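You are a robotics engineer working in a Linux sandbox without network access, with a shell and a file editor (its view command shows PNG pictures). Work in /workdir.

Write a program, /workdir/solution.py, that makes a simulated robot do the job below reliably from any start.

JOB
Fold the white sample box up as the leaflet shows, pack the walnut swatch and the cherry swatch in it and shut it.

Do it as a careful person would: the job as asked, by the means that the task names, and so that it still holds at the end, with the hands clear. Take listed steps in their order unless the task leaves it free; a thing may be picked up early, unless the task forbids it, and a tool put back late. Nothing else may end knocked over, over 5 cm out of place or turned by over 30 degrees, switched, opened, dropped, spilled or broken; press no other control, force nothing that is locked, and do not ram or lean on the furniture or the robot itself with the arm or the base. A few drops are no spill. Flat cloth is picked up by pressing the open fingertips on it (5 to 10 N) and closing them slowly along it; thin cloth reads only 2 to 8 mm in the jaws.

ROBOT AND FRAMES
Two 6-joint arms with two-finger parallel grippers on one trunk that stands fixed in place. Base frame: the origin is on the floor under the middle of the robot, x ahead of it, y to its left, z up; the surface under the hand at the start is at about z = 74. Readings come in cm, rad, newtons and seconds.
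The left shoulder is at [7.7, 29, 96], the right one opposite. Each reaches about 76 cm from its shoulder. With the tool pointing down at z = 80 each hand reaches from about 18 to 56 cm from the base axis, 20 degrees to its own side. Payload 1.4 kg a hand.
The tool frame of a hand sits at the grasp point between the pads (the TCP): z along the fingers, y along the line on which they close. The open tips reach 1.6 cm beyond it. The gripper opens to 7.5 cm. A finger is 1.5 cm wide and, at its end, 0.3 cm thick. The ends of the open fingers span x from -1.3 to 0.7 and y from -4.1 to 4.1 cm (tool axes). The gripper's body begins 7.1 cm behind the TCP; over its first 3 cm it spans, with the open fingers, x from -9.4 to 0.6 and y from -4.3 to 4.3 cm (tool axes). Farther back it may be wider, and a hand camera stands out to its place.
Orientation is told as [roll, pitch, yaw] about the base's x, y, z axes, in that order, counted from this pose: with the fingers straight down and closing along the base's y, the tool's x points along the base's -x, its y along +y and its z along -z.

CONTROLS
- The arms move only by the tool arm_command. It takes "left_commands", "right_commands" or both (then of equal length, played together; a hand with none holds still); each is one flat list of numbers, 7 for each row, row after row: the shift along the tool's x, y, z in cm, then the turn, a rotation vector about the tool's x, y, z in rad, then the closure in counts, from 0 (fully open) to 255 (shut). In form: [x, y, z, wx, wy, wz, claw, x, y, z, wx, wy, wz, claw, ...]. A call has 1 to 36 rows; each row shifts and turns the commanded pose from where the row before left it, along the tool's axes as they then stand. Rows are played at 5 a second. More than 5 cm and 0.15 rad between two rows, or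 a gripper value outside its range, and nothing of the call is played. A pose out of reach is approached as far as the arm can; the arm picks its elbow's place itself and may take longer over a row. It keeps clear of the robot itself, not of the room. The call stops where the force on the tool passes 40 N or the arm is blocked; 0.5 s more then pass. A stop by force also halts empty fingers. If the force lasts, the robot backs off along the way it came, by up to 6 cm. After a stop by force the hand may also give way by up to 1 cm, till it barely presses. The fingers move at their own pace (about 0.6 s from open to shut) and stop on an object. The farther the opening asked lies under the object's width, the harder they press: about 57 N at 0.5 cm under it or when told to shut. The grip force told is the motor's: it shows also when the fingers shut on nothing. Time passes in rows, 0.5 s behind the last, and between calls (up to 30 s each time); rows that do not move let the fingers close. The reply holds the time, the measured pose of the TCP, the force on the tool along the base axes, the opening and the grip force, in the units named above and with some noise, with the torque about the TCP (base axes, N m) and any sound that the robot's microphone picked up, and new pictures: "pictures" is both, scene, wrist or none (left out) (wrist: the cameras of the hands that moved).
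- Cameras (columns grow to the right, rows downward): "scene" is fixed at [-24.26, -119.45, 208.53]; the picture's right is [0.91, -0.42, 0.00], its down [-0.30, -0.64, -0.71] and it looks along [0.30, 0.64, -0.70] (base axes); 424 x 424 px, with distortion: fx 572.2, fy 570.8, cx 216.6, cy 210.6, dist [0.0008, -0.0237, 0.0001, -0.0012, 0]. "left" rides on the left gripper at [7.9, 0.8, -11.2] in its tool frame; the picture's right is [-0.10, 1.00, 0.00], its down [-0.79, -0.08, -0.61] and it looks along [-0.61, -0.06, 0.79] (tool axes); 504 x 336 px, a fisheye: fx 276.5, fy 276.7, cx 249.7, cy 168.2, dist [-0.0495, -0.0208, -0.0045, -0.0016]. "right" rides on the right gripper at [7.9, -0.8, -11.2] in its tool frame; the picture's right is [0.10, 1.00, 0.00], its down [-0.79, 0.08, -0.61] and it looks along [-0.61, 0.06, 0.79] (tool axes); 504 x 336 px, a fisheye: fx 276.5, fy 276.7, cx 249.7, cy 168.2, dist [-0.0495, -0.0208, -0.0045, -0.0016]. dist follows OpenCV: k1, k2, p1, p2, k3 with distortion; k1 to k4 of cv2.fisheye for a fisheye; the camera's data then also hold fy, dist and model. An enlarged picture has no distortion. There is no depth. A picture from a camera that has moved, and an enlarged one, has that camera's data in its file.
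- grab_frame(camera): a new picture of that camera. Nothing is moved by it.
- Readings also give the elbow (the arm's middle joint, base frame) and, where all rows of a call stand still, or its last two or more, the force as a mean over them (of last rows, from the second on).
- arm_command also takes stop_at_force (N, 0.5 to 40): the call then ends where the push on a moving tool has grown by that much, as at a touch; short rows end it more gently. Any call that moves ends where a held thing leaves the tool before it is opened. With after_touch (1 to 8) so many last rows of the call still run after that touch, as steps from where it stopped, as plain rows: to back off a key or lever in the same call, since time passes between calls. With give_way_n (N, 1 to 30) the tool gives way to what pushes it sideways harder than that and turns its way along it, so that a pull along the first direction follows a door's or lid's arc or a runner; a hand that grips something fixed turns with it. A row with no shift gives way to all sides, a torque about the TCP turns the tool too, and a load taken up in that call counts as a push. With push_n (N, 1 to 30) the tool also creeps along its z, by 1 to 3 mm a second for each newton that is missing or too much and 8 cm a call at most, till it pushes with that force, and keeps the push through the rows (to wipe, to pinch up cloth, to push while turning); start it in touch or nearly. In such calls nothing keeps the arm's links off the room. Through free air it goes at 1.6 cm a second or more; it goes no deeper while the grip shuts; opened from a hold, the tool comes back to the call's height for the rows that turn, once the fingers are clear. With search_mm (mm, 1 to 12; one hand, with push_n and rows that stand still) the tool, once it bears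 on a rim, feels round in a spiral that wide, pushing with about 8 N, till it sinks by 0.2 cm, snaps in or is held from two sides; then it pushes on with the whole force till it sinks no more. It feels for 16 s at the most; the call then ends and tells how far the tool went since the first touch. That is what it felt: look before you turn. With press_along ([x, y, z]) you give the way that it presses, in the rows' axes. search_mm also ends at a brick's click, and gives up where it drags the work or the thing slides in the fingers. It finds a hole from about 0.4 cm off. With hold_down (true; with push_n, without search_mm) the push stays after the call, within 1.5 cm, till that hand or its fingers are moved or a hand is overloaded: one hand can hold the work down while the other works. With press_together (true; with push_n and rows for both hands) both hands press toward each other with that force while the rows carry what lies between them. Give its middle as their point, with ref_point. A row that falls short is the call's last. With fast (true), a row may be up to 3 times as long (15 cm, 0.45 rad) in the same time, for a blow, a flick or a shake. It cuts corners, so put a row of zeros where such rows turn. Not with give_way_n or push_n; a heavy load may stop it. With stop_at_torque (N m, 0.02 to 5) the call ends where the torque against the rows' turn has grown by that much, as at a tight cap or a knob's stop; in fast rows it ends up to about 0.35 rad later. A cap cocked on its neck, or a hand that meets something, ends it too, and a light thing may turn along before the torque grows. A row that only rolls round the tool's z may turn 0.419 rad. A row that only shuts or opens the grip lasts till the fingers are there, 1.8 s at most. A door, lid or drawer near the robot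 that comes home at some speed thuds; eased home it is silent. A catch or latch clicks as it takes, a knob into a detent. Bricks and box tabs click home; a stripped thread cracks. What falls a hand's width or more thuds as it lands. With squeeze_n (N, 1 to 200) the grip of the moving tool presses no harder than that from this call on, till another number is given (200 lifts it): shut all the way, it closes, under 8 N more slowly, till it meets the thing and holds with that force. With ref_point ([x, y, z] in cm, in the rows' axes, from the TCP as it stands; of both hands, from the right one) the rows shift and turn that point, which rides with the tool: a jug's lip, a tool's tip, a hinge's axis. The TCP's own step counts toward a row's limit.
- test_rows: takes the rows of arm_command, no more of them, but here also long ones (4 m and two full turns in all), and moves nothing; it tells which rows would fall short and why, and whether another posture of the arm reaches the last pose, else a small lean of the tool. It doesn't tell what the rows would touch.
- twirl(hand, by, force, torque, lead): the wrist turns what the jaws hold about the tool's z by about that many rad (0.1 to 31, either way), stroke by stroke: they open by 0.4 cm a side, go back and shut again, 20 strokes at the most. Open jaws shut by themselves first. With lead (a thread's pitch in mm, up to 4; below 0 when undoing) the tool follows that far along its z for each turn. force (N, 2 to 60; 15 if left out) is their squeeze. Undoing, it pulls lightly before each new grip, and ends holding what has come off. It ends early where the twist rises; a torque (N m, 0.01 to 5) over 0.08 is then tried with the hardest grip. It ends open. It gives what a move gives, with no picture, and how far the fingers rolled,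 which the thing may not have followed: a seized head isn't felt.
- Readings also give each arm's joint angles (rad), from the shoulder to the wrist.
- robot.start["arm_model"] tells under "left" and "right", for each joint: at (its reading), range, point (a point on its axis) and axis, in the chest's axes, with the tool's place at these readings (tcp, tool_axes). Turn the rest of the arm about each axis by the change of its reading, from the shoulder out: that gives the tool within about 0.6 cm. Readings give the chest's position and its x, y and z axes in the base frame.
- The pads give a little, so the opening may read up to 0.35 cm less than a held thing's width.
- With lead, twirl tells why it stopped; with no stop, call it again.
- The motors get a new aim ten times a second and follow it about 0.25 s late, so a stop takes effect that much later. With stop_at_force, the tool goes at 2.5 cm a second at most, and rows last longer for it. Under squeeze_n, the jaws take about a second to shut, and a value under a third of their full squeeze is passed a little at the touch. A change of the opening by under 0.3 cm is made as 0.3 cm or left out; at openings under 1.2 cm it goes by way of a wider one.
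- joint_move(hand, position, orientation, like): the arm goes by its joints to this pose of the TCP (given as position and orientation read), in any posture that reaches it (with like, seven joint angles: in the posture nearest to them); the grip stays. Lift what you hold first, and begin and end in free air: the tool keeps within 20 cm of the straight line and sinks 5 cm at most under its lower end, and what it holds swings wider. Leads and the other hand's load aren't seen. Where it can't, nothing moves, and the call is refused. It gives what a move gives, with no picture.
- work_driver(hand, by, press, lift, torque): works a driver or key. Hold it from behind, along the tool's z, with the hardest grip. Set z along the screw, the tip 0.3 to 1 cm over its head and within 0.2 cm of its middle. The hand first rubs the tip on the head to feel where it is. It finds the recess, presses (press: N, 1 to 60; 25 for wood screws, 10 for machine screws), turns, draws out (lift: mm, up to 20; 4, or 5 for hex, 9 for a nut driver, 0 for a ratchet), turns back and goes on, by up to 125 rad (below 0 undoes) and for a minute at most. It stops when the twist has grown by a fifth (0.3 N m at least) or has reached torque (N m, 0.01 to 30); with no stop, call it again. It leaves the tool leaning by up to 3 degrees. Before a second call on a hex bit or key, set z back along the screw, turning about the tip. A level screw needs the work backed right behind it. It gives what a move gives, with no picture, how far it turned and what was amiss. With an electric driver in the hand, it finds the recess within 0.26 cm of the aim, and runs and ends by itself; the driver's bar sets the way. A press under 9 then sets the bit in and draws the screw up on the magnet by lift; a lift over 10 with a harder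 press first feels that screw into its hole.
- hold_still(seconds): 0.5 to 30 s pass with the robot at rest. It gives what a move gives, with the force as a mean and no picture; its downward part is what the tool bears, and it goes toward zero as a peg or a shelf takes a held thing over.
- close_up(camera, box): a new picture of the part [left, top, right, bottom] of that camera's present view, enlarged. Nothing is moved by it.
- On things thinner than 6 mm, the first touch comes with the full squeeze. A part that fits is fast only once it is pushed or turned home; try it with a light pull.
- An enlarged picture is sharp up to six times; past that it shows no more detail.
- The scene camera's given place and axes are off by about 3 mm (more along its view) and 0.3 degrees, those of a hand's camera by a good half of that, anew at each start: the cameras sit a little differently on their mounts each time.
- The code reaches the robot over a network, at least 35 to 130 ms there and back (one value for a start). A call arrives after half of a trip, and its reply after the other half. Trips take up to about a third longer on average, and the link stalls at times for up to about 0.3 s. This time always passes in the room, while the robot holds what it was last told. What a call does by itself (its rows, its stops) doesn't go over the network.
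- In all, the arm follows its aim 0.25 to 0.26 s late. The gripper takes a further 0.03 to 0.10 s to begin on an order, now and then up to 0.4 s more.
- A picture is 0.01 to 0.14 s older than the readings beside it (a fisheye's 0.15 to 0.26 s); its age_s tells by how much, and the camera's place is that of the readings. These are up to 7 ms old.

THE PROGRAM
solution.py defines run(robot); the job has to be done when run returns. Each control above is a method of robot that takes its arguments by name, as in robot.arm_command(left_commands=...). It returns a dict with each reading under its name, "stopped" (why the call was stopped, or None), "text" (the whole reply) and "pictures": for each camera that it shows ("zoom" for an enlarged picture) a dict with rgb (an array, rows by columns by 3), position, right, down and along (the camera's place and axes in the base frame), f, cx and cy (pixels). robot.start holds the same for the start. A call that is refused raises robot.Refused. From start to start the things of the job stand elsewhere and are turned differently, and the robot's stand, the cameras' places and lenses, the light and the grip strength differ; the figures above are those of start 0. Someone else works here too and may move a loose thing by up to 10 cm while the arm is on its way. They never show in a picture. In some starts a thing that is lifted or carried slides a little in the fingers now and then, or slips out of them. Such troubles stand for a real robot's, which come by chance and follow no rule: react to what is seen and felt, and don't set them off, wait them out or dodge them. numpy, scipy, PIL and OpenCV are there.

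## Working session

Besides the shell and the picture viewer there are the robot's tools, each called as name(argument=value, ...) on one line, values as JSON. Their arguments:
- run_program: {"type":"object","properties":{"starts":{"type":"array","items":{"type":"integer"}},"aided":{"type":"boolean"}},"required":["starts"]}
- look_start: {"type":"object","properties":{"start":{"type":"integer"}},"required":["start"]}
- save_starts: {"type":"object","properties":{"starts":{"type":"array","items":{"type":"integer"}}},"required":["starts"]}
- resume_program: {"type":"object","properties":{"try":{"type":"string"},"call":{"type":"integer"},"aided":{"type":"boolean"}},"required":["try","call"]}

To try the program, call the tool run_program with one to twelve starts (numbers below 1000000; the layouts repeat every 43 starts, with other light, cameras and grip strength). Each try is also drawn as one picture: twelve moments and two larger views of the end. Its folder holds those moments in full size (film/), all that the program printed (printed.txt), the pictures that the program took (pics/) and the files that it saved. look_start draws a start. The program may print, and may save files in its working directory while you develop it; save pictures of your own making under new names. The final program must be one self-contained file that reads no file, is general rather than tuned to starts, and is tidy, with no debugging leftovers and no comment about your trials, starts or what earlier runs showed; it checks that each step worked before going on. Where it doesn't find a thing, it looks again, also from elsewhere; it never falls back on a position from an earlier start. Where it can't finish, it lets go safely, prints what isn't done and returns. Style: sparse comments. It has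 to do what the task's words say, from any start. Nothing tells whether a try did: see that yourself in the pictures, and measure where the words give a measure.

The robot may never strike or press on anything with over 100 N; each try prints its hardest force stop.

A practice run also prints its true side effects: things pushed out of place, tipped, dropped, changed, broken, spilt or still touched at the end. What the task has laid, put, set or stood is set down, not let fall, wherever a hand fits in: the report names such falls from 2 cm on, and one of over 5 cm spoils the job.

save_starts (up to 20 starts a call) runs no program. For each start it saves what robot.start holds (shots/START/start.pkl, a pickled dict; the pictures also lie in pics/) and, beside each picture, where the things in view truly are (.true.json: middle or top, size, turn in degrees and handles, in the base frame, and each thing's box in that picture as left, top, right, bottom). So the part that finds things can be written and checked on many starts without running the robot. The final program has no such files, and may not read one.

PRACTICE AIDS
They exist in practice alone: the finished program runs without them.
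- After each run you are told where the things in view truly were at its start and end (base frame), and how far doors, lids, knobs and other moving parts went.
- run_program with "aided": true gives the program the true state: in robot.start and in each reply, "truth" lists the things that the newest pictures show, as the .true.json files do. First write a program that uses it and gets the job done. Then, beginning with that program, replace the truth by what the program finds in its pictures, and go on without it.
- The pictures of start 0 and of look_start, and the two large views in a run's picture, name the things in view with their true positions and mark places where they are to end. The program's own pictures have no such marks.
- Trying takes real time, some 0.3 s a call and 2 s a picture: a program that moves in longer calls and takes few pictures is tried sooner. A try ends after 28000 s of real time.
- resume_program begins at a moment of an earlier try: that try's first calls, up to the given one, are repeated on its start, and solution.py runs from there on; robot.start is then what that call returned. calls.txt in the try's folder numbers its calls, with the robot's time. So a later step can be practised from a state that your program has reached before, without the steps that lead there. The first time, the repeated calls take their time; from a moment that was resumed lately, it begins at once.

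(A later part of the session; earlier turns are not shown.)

```bash
cd /workdir && ls && wc -l src/*.py && cat mk.sh && cat dev/full.py | head -40
```

```text
dev
lg.sh
lg2.sh
lg3.sh
lg4.sh
mk.sh
mont.py
old
pics
runs
shots
solution.py
src
start0
tr.sh
view
    67 src/00_head.py
   174 src/10_blank.py
   175 src/20_arm.py
   176 src/30_see.py
   128 src/35_find.py
   193 src/40_cell.py
   169 src/50_plan.py
   302 src/60_strokes.py
    94 src/65_tasks.py
    79 src/70_hands.py
   252 src/75_eyes.py
   178 src/78_move.py
   269 src/80_job.py
  2256 total
cat src/[0-8]*.py dev/dbg.py "$@" > solution.py
def run(robot): drive(Dev(Counted(robot)))
```

```bash
cd /workdir && cat src/00_head.py src/10_blank.py src/20_arm.py src/40_cell.py
```

```text
"""Folds the sample box from its flat blank, packs the two swatches and shuts the lid.

Lengths are in cm, forces in N. The box frame has its origin under the middle of the base, u towards
the far side wall, v towards the lid and z up.
"""
import re
from collections import Counter, namedtuple
from contextlib import suppress
from copy import deepcopy
from itertools import product

import cv2
import numpy as np
from scipy.spatial.transform import Rotation

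rad, deg, norm = np.radians, np.degrees, np.linalg.norm
U, V, Z = np.eye(3)
HANDS = ('left', 'right')


class Trouble(Exception):
    pass


def skew(a):
    return np.array([[0, -a[2], a[1]], [a[2], 0, -a[0]], [-a[1], a[0], 0]])


def rv(w):
    angle = norm(w)
    K = skew(np.asarray(w) / max(angle, 1e-12))
    return np.eye(3) + np.sin(angle) * K + (1 - np.cos(angle)) * K @ K


def rvec(R):
    return Rotation.from_matrix(R).as_rotvec()


def turn(axis, degrees):
    return rv(rad(degrees) * np.asarray(axis, float))


def cross(a, b):
    return a[..., [1, 2, 0]] * b[..., [2, 0, 1]] - a[..., [2, 0, 1]] * b[..., [1, 2, 0]]


def dot(a, b):
    return np.sum(a * b, -1)


def unit(a):
    return a / (norm(a, axis=-1, keepdims=True) + 1e-12)


def heading(degrees):
    return np.array([np.cos(rad(degrees)), np.sin(rad(degrees)), 0])


def bearing(a):
    return deg(np.arctan2(a[1], a[0]))


def down(yaw=0, lean=0, towards=0):
    """Tool pointing down with its body towards yaw, then leant so that the fingers point towards a heading."""
    return turn(heading(towards - 90), lean) @ turn(Z, yaw) @ np.diag([-1.0, 1.0, -1.0])


# The blank

CARD = 0.3


def mirrored(half):
    return half + [(-u, v) for u, v in half[::-1]]


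def blank_panels():
    """name: parent, a point of the crease, the way the panel lies from it, its convex outlines."""
    tabs = [[(s * 3.9, -18.18), (s * 7.0, -18.18), (s * 7.2, -17.88), (s * 3.7, -17.88)] for s in (1, -1)]
    panels = {
        'base': (None, (0, 0), (1, 0), [mirrored([(9.65, -8.16), (9.65, 8.17)])]),
        'front': ('base', (0, -8.16), (0, -1), [mirrored([(9.8, -12.86), (9.8, -8.16)])]),
        'top': ('front', (0, -12.86), (0, -1), [mirrored([(9.45, -13.54), (9.45, -12.86)])]),
        'inner': ('top', (0, -13.54), (0, -1), [mirrored([(9.25, -17.88), (9.45, -13.54)])] + tabs),
        'back': ('base', (0, 8.17), (0, 1), [mirrored([(9.65, 8.17), (9.65, 12.87)])]),
        'lid': ('back', (0, 12.87), (0, 1), [mirrored([(9.2, 12.87), (9.2, 28.13)])]),
        'tuck': ('lid', (0, 28.13), (0, 1), [mirrored([(8.7, 28.13), (7.5, 32.0)])])}
    for s, at in ((1, 'far '), (-1, 'near ')):
        for name, parent, crease, way, shape in (
                ('side', 'base', (9.65, 0), (s, 0), [(9.65, -7.82), (14.37, -7.82), (14.37, 7.82), (9.65, 7.82)]),
                ('front ear', at + 'side', (0, -7.82), (0, -1),
                 [(10.03, -7.82), (10.03, -13.64), (13.22, -13.64), (14.22, -11.6), (14.22, -7.82)]),
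                ('back ear', at + 'side', (0, 7.82), (0, 1),
                 [(10.03, 7.82), (14.22, 7.82), (14.22, 11.3), (13.22, 13.3), (10.03, 13.3)]),
                ('wing', 'lid', (9.2, 0), (s, 0),
                 [(9.2, 13.45), (9.95, 13.65), (10.75, 14.15), (11.5, 15.0), (12.3, 16.15), (13.1, 17.8), (13.1, 26.0),
                  (9.2, 27.45)])):
            panels[at + name] = (parent, (s * crease[0], crease[1]), way, [[(s * u, v) for u, v in shape]])
    return panels


def borders(shape):
    """Start, direction, length and outward normal of each side of a convex outline."""
    start = np.array(shape, float)
    step = np.roll(start, -1, 0) - start
    out = unit(step)[:, ::-1] * [1, -1]
    return start, unit(step), norm(step, axis=1), out * np.sign(out[0] @ (start[0] - start.mean(0)))


BLANK = blank_panels()
NAMES = list(BLANK)
PIECES = [(i, *borders(shape)) for i, name in enumerate(NAMES) for shape in BLANK[name][3]]
CREASE = np.array([[*BLANK[name][1], CARD / 2] for name in NAMES])
WAY = np.array([[*BLANK[name][2], 0.0] for name in NAMES])
HINGE = cross(WAY, Z)
PARENT = [None] + [NAMES.index(BLANK[name][0]) for name in NAMES[1:]]


def carried():
    """[i, j] tells whether panel j swings with the crease of panel i."""
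    below = np.eye(len(NAMES), dtype=bool)
    for i in range(len(NAMES) - 1, 0, -1):
        below[PARENT[i]] |= below[i]
    return below


def joined(points):
    return np.any([(points @ out.T - dot(start, out) < 0.02).all(1) for _, start, _, _, out in PIECES], 0)


def outline(step=0.4):
    """Samples along all borders: panel, point, outward normal, and whether the border is a crease."""
    rows = []
    for i, *sides in PIECES:
        for start, way, length, out in zip(*sides):
            n = max(1, int(length / step))
            points = start + ((np.arange(n) + 0.5) / n * length)[:, None] * way
            rows += [[i, *p, CARD / 2, *out, 0, crease] for p, crease in zip(points, joined(points + 0.05 * out))]
    rows = np.array(rows)
    return rows[:, 0].astype(int), rows[:, 1:4], rows[:, 4:7], rows[:, 7] > 0


def prism(i, start, way, length, out):
    """The planes that bound a piece, and which of them are cut edges."""
    cut = ~joined(start + way * length[:, None] / 2 + 0.05 * out)
    return i, np.vstack([np.pad(out, ((0, 0), (0, 1))), Z, -Z]), np.r_[dot(start, out), CARD, 0], np.r_[cut, False, False]


CARRIED, PRISMS = carried(), [prism(*piece) for piece in PIECES]
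PRISMS += [(0, np.vstack([np.eye(3), -np.eye(3)]), np.array([u + 1.8, -7.3, CARD + 0.01, 1.8 - u, 7.7, 0]), np.ones(6, bool))
           for u in (-5.45, 5.45)]  # the slots for the tabs
EDGE_PANEL, EDGE_POINT, EDGE_OUT, EDGE_JOINED = outline()
RIM, EVERY = np.flatnonzero(~EDGE_JOINED)[::3], np.ones(len(NAMES), bool)


class Shape:
    """The blank with its base at (B, c) and its creases at the given angles."""

    def __init__(self, B, c, angles):
        self.R, self.t = np.empty((len(NAMES), 3, 3)), np.empty((len(NAMES), 3))
        self.R[0], self.t[0], self.angles = B, c, angles
        for i in range(1, len(NAMES)):
            j = PARENT[i]
            self.R[i] = self.R[j] @ rv(angles[i] * HINGE[i])
            self.t[i] = self.t[j] + (self.R[j] - self.R[i]) @ CREASE[i]

    def angle(self, name):
        return deg(self.angles[NAMES.index(name)])

    def folded(self, folds):
        angles = [rad(folds[name]) if name in folds else a for name, a in zip(NAMES, self.angles)]
        return Shape(self.R[0], self.t[0], angles)

    def at(self, name, u, v, z=CARD / 2):
        i = NAMES.index(name)
        return self.R[i] @ [u, v, z] + self.t[i]

    def flat(self):
        """The panels that lie on the table."""
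        return [name for name, R, t in zip(NAMES, self.R, self.t) if R[2, 2] > 0.99 and abs(t[2] - self.t[0, 2]) < 2]

    def axes(self, name):
        return self.R[NAMES.index(name)]

    def edge(self, idx, face):
        """Points on one face of the card, and the outward and face normals there."""
        R = self.R[EDGE_PANEL[idx]]
        local = EDGE_POINT[idx] + np.multiply.outer(face, Z) * CARD / 2
        return (np.einsum('nij,nj->ni', R, local) + self.t[EDGE_PANEL[idx]],
                np.einsum('nij,nj->ni', R, EDGE_OUT[idx]), R[:, :, 2])

    def cast(self, eye, rays, panels=EVERY, behind=(np.inf, False)):
        """How far each ray runs till it meets one of these panels, and whether it meets a cut edge there."""
        first, cut = (np.broadcast_to(value, len(rays)).copy() for value in behind)
        for i, normals, offsets, cuts in PRISMS:
            if panels[i]:
                normals = normals @ self.R[i].T
                speed = normals @ rays.T
                reach = (offsets - normals @ (eye - self.t[i]))[:, None] / (speed + 1e-12)
                enter = np.where(speed < 0, reach, 0)
                last = enter.max(0)
                met = np.flatnonzero((last < np.where(speed < 0, first, reach).min(0)) & (last > 0))
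                first[met], cut[met] = last[met], cuts[enter[:, met].argmax(0)]
        return first, cut

    def seen(self, eye, blur=0.006):
        """Border samples that show white card against wood or a cut edge: index, face, and the way to the brown side."""
        idx, face = np.tile(np.arange(len(EDGE_POINT)), 2), np.repeat([1, -1], len(EDGE_POINT))
        P, out, up = self.edge(idx, face)
        ray, distance = unit(P - eye), norm(P - eye, axis=1)
        across = unit(cross(ray, cross(up, out)))
        (a, cut_a), (b, cut_b) = (self.cast(eye, ray + side * blur * across) for side in (1, -1))
        white_a, white_b = np.isfinite(a) & ~cut_a, np.isfinite(b) & ~cut_b
        across *= np.where(white_a, -1, 1)[:, None]
        bare = (face * dot(ray, up) < 0) | (dot(ray, out) < -0.2) & (face * dot(across, up) < 0) & ~EDGE_JOINED[idx]
        keep = bare & (white_a != white_b) & (np.minimum(a, b) > distance - 0.8)
        return idx[keep], face[keep], across[keep]

    def insight(self, eye, target, names):
        """How well the angles of these creases can be told apart by a camera that looks at a point."""
        idx, face, brown = self.seen(eye, 0.008)
        points = self.edge(idx, face)[0]
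        within = unit(points - eye) @ unit(target - eye) > 0.83
        swings = np.array([dot(cross(self.R[i] @ HINGE[i], points - self.R[i] @ CREASE[i] - self.t[i]), brown)
                           * CARRIED[i, EDGE_PANEL[idx]] * within for i in map(NAMES.index, names)])
        return np.linalg.slogdet(20 * np.eye(len(names)) + swings @ swings.T)[1] / len(names)

    def differs(self, other):
        return norm(self.edge(RIM, 0 * RIM)[0] - other.edge(RIM, 0 * RIM)[0], axis=1).max() > 0.9

    def gap(self, balls, skip=()):
        """Least distance from any of the balls to the card."""
        best = np.inf
        for i, start, _, _, out in PIECES:
            if NAMES[i] not in skip:
                p = (balls[..., :3] - self.t[i]) @ self.R[i]
                beside = np.maximum((p[..., :2] @ out.T - dot(start, out)).max(-1), 0)
                best = np.minimum(best, (np.hypot(beside, p[..., 2] - CARD / 2) - CARD / 2 - balls[..., 3]).min(-1))
        return best


# The arms

SERVO = np.array([80, 80, 80, 10, 10, 10]) * 100.0  # N cm per rad
FLEX = rad([0.12, 0.05, 0.05, 0.3, 0.35, 0.5]) / 100  # rad per N cm
FRICTION = rad([0.2, 0.7, 0.45, 0.2, 0.35, 0.25])  # by which a moving joint trails its aim
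PLATFORM = np.array([3.65, 0, 82.15]), np.array([13.65, 45, 4.35])  # middle and half size
OPEN = 7.5
TIP = np.array([0.15, 0, 1.6])
WRIST = np.array([-4.4, 0, -16.62])
LINKS = np.r_[[3.8] * 3, np.repeat(np.linspace(4.4, 5.2, 6)[1:], 2), np.linspace(5.5, 4, 6)]  # radii, from the wrist on


def hand_balls():
    """Balls (x, y, z, r) that cover the shut hand in its tool frame, and the finger that each moves with."""
    balls = []
    for s in (-1, 1):
        for t in np.linspace(0, 1, 6):
            balls.append((0.4 + 0.3 * t, s * (0.1 + 1.5 * t), 1.3 - 6.4 * t, 0.35 + 0.7 * t, s))
            balls.append((-0.2 - 6.7 * t, s * (0.1 + 1.8 * t), 1.3 - 5.9 * t, 0.35 + 0.8 * t, s))
    balls += [(x, y, -6.9, 1.1, 0) for x in (-9.2, -4.4, 0.4) for y in (-5.7, -1.9, 1.9, 5.7)]
    balls += [(-4.4, 0, z, 3.0, 0) for z in (-11, -14, -16.5)]
    balls += [(3.5, 0, -12.2, 1.2, 0), (6.3, 0, -12.2, 1.2, 0), (9.3, 0, -11.9, 2.3, 0)]
    return np.array(balls)


HAND = hand_balls()
FINGERS = HAND[:, 4] != 0
CORNERS = [0, 12, 24, 27, 32, 35, 36, 38, 41]
UPPER_ARM = len(HAND) + len(LINKS) - np.arange(1, 7)
ZERO = np.zeros(3)


class Step(namedtuple('Step', 'at R point width force torque', defaults=(TIP, OPEN, ZERO, ZERO))):
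    """A point of the tool at a place, with the load that the hand exerts there; may hold arrays of them."""

    @property
    def tcp(self):
        return self.at - dot(self.R, self.point[..., None, :])

    def raised(self, height):
        return Step(self.at + height * Z, self.R, self.point, self.width)

    def moved(self, R, t):
        return Step(self.at @ R.T + t, R @ self.R, self.point, self.width, self.force @ R.T, self.torque @ R.T)


def lowest(R):
    """The corner of the fingertip that meets the table first."""
    return TIP - 0.55 * np.clip(R[2, 0] * 10, -1, 1) * U


def with_radii(middles, radii):
    return np.concatenate([middles, np.broadcast_to(np.reshape(radii, (-1, 1)), middles.shape[:-1] + (1,))], -1)


def hand_at(p, R, width):
    local = HAND[:, :3] + np.multiply.outer(np.divide(width, 2), np.outer(HAND[:, 4], V))
    return with_radii(local @ np.swapaxes(R, -1, -2) + p[..., None, :], HAND[:, 3])


def read_pose(reply, hand):
    R = Rotation.from_euler('xyz', reply[hand + '_orientation']).as_matrix() @ down()
    return np.array(reply[hand + '_position'], float), R


class Arm:
    """Kinematics and state of one arm. Joint angles are true ones: the reading plus self.offset."""

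    def __init__(self, start, hand):
        model = start['arm_model'][hand]
        chest, origin = np.array(start['chest axes'], float).T, np.array(start['chest position'], float)
        self.hand = hand
        self.side = 1 if hand == 'left' else -1
        self.joints = [i for i, a in enumerate(model['axis']) if norm(a) > 0.5]
        self.home, self.range = np.array(model['at'])[self.joints], np.array(model['range'])[self.joints]
        self.point = np.array(model['point'])[self.joints] @ chest.T + origin
        self.axis = unit(np.array(model['axis'])[self.joints] @ chest.T)
        self.K = np.array([skew(a) for a in self.axis])
        self.tcp = chest @ model['tcp'] + origin
        self.tool = Rotation.from_matrix(chest @ np.array(model['tool_axes']).T).as_matrix()
        p, R, points, _ = self.fk(np.array([0, 0, 0, 0, np.pi / 2, 0]))
        self.links = np.diff(np.vstack([points[:4], p + R @ WRIST]) @ [1j, 0, 1])
        self.range[2, 0] = 0.3 - np.angle(self.links[2] / self.links[1])
        self.offset, self.sag, self.load = np.zeros(6), 0, np.zeros((0, 4))
        self.claw, self.holding, self.adrift = 0, None, False
        self.read(start)
        self.aim, self.aim_pose = self.reading, read_pose(start, hand)

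    def read(self, reply):
        self.reading = np.array(reply[self.hand + '_joint angles'])[self.joints]
        self.width = reply[self.hand + '_gripper_width']
        self.force = np.array(reply[self.hand + '_wrist_force'])

    @property
    def q(self):
        return self.reading + self.offset - (self.aim - self.reading) * SERVO * FLEX

    def fk(self, q):
        """TCP, tool axes, and a point and the direction of each joint's axis."""
        d = (q - self.home)[..., None, None]
        steps = np.eye(3) + np.sin(d) * self.K + (1 - np.cos(d)) * (self.K @ self.K)
        R, t = np.eye(3), np.zeros(3)
        points, axes = np.empty(q.shape + (3,)), np.empty(q.shape + (3,))
        for i in range(6):
            points[..., i, :], axes[..., i, :] = R @ self.point[i] + t, R @ self.axis[i]
            R = R @ steps[..., i, :, :]
            t = points[..., i, :] - R @ self.point[i]
        return R @ self.tcp + t, R @ self.tool, points, axes

    def where(self, point=TIP):
        p, R = self.fk(self.q)[:2]
        return p + R @ point

    def ik(self, p, R):
        """Joint angles for a pose, elbow up; a pose out of reach gives a straight elbow."""
        shoulder, upper, lower, last = self.links
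        wrist = p + R @ WRIST - self.point[0]
        radial = unit(wrist * [1, 1, 0])
        lateral = cross(Z, radial)
        axis = unit(cross(R[..., 2], lateral))
        pitch = (np.arctan2(dot(axis, radial), axis[..., 2]) + np.pi / 2) % (2 * np.pi)
        span = wrist[..., 2] + 1j * dot(wrist, radial) - shoulder - last * np.exp(1j * pitch)
        cosine = (abs(span) ** 2 - abs(upper) ** 2 - abs(lower) ** 2) / (2 * abs(upper * lower))
        elbow = np.arccos(np.clip(cosine, -1, 1)) - np.angle(lower / upper)
        lift = np.angle(span / (upper + lower * np.exp(1j * elbow)))
        return np.stack([-self.side * np.arctan2(wrist[..., 1], wrist[..., 0]), lift, elbow, pitch - lift - elbow,
                         np.arccos(np.clip(-self.side * dot(R[..., 2], lateral), -1, 1)),
                         self.side * np.arctan2(-dot(R[..., 1], axis), -dot(R[..., 0], axis))], -1)

    def margin(self, q):
        """Distance in rad to the nearest joint limit."""
        return np.minimum(q - self.offset - self.range[:, 0], self.range[:, 1] - q + self.offset).min(-1)

    def solve(self, step):
        """Joint angles for a step, and those to aim at, so that the soft joints exert its load there."""
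        q = self.ik(step.tcp, step.R)
        _, _, points, axes = self.fk(q)
        moment = cross(step.at[..., None, :] - points, step.force[..., None, :]) + step.torque[..., None, :]
        return q, q + dot(axes, moment) * (1 / SERVO + FLEX)

    def path(self, steps, extra=0):
        """Aims and openings for steps, with allowances for the arm's sag and its joints' friction."""
        q, aims = zip(*map(self.solve, steps))
        aims = FRICTION * np.tanh(np.diff([self.q, *q], axis=0) / rad(0.3)) + self.sag + extra + aims
        return [(aim, step.width) for aim, step in zip(aims, steps)]

    def balls(self, q, width=None):
        p, R, points, axes = self.fk(q)
        shoulder, elbow, wrist, fifth = (points[..., i, :] for i in (1, 2, 3, 4))
        knee, wide = elbow - 5.8 * cross(axes[..., 2, :], unit(wrist - elbow)), 3.6 * axes[..., 2, :]
        motor = fifth + 3.1 * self.side * axes[..., 4, :]
        forearm = [wrist + f * (knee + side * wide - wrist) for f in np.linspace(0.2, 1, 5) for side in (1, -1)]
        links = np.stack([*np.linspace(wrist, motor, 3), *forearm, *np.linspace(elbow, shoulder, 6)], -2)
        load = self.load[:, :3] @ np.swapaxes(R, -1, -2) + p[..., None, :]
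        return np.concatenate([hand_at(p, R, self.width if width is None else width),
                               with_radii(links, LINKS), with_radii(load, self.load[:, 3])], -2)


def ball_gap(A, B):
    """Least gap between the balls A (..., n, 4) and the balls B (..., m, 4)."""
    a, b = A[..., :3], B[..., :3]
    squares = dot(a, a)[..., None] + dot(b, b)[..., None, :] - 2 * a @ np.swapaxes(b, -1, -2)
    return ((np.sqrt(np.abs(squares)) - B[..., None, :, 3]).min(-1) - A[..., 3]).min(-1)


def own_gap(balls):
    """Gap between an arm and the robot's platform, and between its hand and its upper arm."""
    return np.minimum(block_gap(balls, *PLATFORM), ball_gap(balls[..., CORNERS, :], balls[..., UPPER_ARM, :]) - 0.7)


def block_gap(balls, middle, half, R=np.eye(3)):
    outside = np.abs((balls[..., :3] - middle) @ R) - half
    return (norm(np.maximum(outside, 0), axis=-1) + np.minimum(outside.max(-1), 0) - balls[..., 3]).min(-1)


# Moving and looking

TABLE = 74.0
WIDE, NARROW = [20, 0, 484, 335], [90, 0, 410, 20]  # parts of a hand camera's picture


class Cell:
    """The robot with what it knows of the table."""

    def __init__(self, robot):
        self.robot, self.reply = robot, robot.start
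        self.arms = {hand: Arm(robot.start, hand) for hand in HANDS}
        self.box = Tracker(TABLE)
        self.things, self.swatches, self.contents, self.top, self.view = {}, [], {}, None, None
        self.clicks, self.doubts = 0, []
        self.random = np.random.default_rng(0)

    @property
    def table(self):
        return self.box.x[2]

    def inland(self, points):
        """How far points lie within the table's edges; under the robot these cannot be seen."""
        start, _, _, out = self.top
        return (dot(start, out) - np.maximum(points[..., :2], [20, -np.inf]) @ out.T).min(-1)

    def shapes(self):
        """The box as it is believed to be, and as it may be instead."""
        shape = self.box.shape()
        return [shape] + [other for other in map(shape.folded, self.doubts) if other.differs(shape)]

    def other(self, arm):
        return self.arms['right' if arm.hand == 'left' else 'left']

    def take(self, reply):
        self.reply = reply
        self.clicks += sum(line.count('click') for line in reply['text'].splitlines() if line.startswith('heard'))
        for arm in self.arms.values():
            arm.read(reply)

    def rows(self, arm, path, pace):
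        """Rows, with the aim after each, for a path of (joint angles, opening or None)."""
        rows, aim, (p, R), claw = [], arm.aim, arm.aim_pose, arm.claw
        for goal, width in path:
            goal, start, first = goal - arm.offset, aim, claw
            last = claw if width is None else 255 * np.clip(1 - width / OPEN, 0, 1)
            ends = [arm.fk(start + f * (goal - start))[:2] for f in np.linspace(0, 1, 5)]
            length = max(max(norm(b[0] - a[0]) / pace, norm(rvec(a[1].T @ b[1])) / min(0.13, pace / 20))
                         for a, b in zip(ends, ends[1:]))
            n = max(1, int(np.ceil(4 * length)))
            for f in np.arange(1, n + 1) / n:
                aim, claw = start + f * (goal - start), first + f * (last - first)
                to, To = arm.fk(aim)[:2]
                rows.append(([*R.T @ (to - p), *rvec(R.T @ To), round(claw)], aim, (to, To)))
                p, R = to, To
        return rows

    def play(self, paths, pace=4.0, wait=0, **options):
        """Move the arms along their paths together; False if the robot stopped on the way."""
        rows = {arm: self.rows(arm, path, pace) for arm, path in paths.items()}
        n = max(map(len, rows.values())) + wait
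        for r in rows.values():
            r += [([0] * 6 + r[-1][0][6:], *r[-1][1:])] * (n - len(r))
        for i in range(0, n, 36):
            commands = {a.hand + '_commands': [float(x) for row in r[i:i + 36] for x in row[0]] for a, r in rows.items()}
            self.take(self.robot.arm_command(**commands, **options))
            for arm, r in rows.items():
                row, arm.aim, arm.aim_pose = r[i:i + 36][-1]
                arm.claw = row[6]
            if self.reply['stopped'] or 'out of reach' in self.reply['text']:
                slipped = re.search(r'row (\d+).*left the tool', self.reply['text'])
                holds = {arm: [(arm.aim + arm.offset, None)] for arm in self.arms.values() if arm.holding and arm not in rows}
                for arm in self.arms.values() if self.reply['stopped'] else rows:
                    arm.aim, arm.aim_pose, arm.adrift = arm.reading, read_pose(self.reply, arm.hand), True
                if not slipped or any(len(arm.load) for arm in rows) or holds and not self.play(holds, pace=2):
                    return False
                rest = {arm: [(aim + arm.offset, OPEN * (1 - row[6] / 255)) for row, aim, _ in r[i + int(slipped[1]) - 1:]]
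                        for arm, r in rows.items()}
                return self.play(rest, pace, **options)
        return True

    def move(self, paths, **options):
        if not self.play(paths, **options):
            raise Trouble('an arm was stopped')

    def resume(self, arm):
        """After a stop the commanded pose is not known exactly; a joint move in free air sets it anew."""
        p, R = arm.aim_pose
        if arm.adrift or norm(p - read_pose(self.reply, arm.hand)[0]) > 3:
            angles = Rotation.from_matrix(R @ down()).as_euler('xyz')
            with suppress(self.robot.Refused):
                self.take(self.robot.joint_move(hand=arm.hand, position=p.tolist(), orientation=angles.tolist(),
                                                like=list(self.reply[arm.hand + '_joint angles'])))
                arm.adrift = False

    def grip(self, arm, width, wait=2, **options):
        self.move({arm: [(arm.aim + arm.offset, width)]}, wait=wait, **options)

    def room(self, arm, q, width=None, other=None):
        """Clearance of an arm from the robot itself and from the things that stay where they are."""
        balls = arm.balls(q, width)
        gaps = [own_gap(balls), *(block_gap(balls, *block) for block in self.things.values())]
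        return np.min(gaps + ([] if other is None else [ball_gap(balls, other)]), 0) - 0.5

    def other_balls(self, arm):
        other = self.other(arm)
        return np.vstack([other.balls(other.q), other.balls(other.aim + other.offset)])

    def route(self, arm, goal, width, caution):
        """A path in joint space whose clearance grows away from its ends by caution cm a rad, or None."""
        shapes, other, start = self.shapes(), self.other_balls(arm), arm.aim + arm.offset

        def gap(q):
            balls = np.vstack([arm.balls(q, w) for w in {round(arm.width), round(width)}])
            return min(self.room(arm, q, max(width, arm.width), other) + 1, *(shape.gap(balls) for shape in shapes),
                       (balls[:, 2] - balls[:, 3]).min() - self.table)

        ends = [(q, gap(q) - 0.2, min(arm.margin(q) - 0.001, 0.05)) for q in (start, goal)]

        def slack(q):
            if arm.margin(q) < min(m for _, _, m in ends):
                return -1
            return gap(q) - min(2.0, *(g + caution * norm(q - end) for end, g, _ in ends))

        def free(a, b):
            length, gone = norm((b - a) * [55, 55, 45, 28, 24, 12]) + 1e-6, 0
            while gone < length:
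                s = slack(a + (b - a) * gone / length)
                if s < 0:
                    return False
                gone += max(0.7, s + 0.7)
            return slack(b) >= 0

        def raised(q, height):
            p, R = arm.fk(q)[:2]
            return arm.ik(p + height * Z, R)

        if free(start, goal):
            return [goal]
        trees = [[(start, None)], [(goal, None)]]
        seeds = [(k, raised(q, h)) for h in (4, 8, 14) for k, q in enumerate((start, goal))]
        for i in range(250):
            k, q = seeds[i] if i < len(seeds) else (i % 2, None)
            if q is None:
                q = start + self.random.random() * (goal - start) + self.random.normal(0, 0.15 + i / 600, 6)
            near = min(trees[k], key=lambda n: norm(n[0] - q))
            if not free(near[0], q):
                continue
            trees[k].append((q, near))
            across = min(trees[1 - k], key=lambda n: norm(n[0] - q))
            if free(q, across[0]):
                halves = [[], []]
                for half, node in ((halves[k], trees[k][-1]), (halves[1 - k], across)):
                    while node:
                        half.append(node[0])
                        node = node[1]
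                path, short = halves[0][::-1] + halves[1], []
                while len(path) > 1:
                    j = next(j for j in range(len(path) - 1, 0, -1) if j == 1 or free(path[0], path[j]))
                    path = path[j:]
                    short.append(path[0])
                return short
        return None

    def travel(self, arm, goal, width=None, wait=1):
        for caution in (4, 1.5, 0):
            if path := self.route(arm, goal, arm.width if width is None else width, caution):
                break
        else:
            raise Trouble(f'no free way for the {arm.hand} arm')
        self.move({arm: [(q, width) for q in path]}, wait=wait)
        self.resume(arm)
        arm.sag = 0

    def snap(self, arm, box=WIDE):
        other = self.other(arm)
        picture = self.robot.close_up(camera=arm.hand, box=box)['pictures']['zoom']
        view = View(picture, other.balls(other.q)[len(HAND):])
        p, R = read_pose(self.reply, arm.hand)
        view.arm, view.q, view.mount = arm, arm.q - arm.offset, (R.T @ (view.eye - p), R.T @ view.M)
        self.box.place(view, self.box.x)
        return view

    def adopt(self, box):
        self.box = box
        for swatch, place in self.contents.items():
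            swatch.pose = box.pose + turn(Z, box.pose[2]) @ place
            self.things[swatch] = swatch.block
        for arm in self.arms.values():
            own = box.x[box.own(arm)]
            arm.offset = own[:6] + own[6:12]
```

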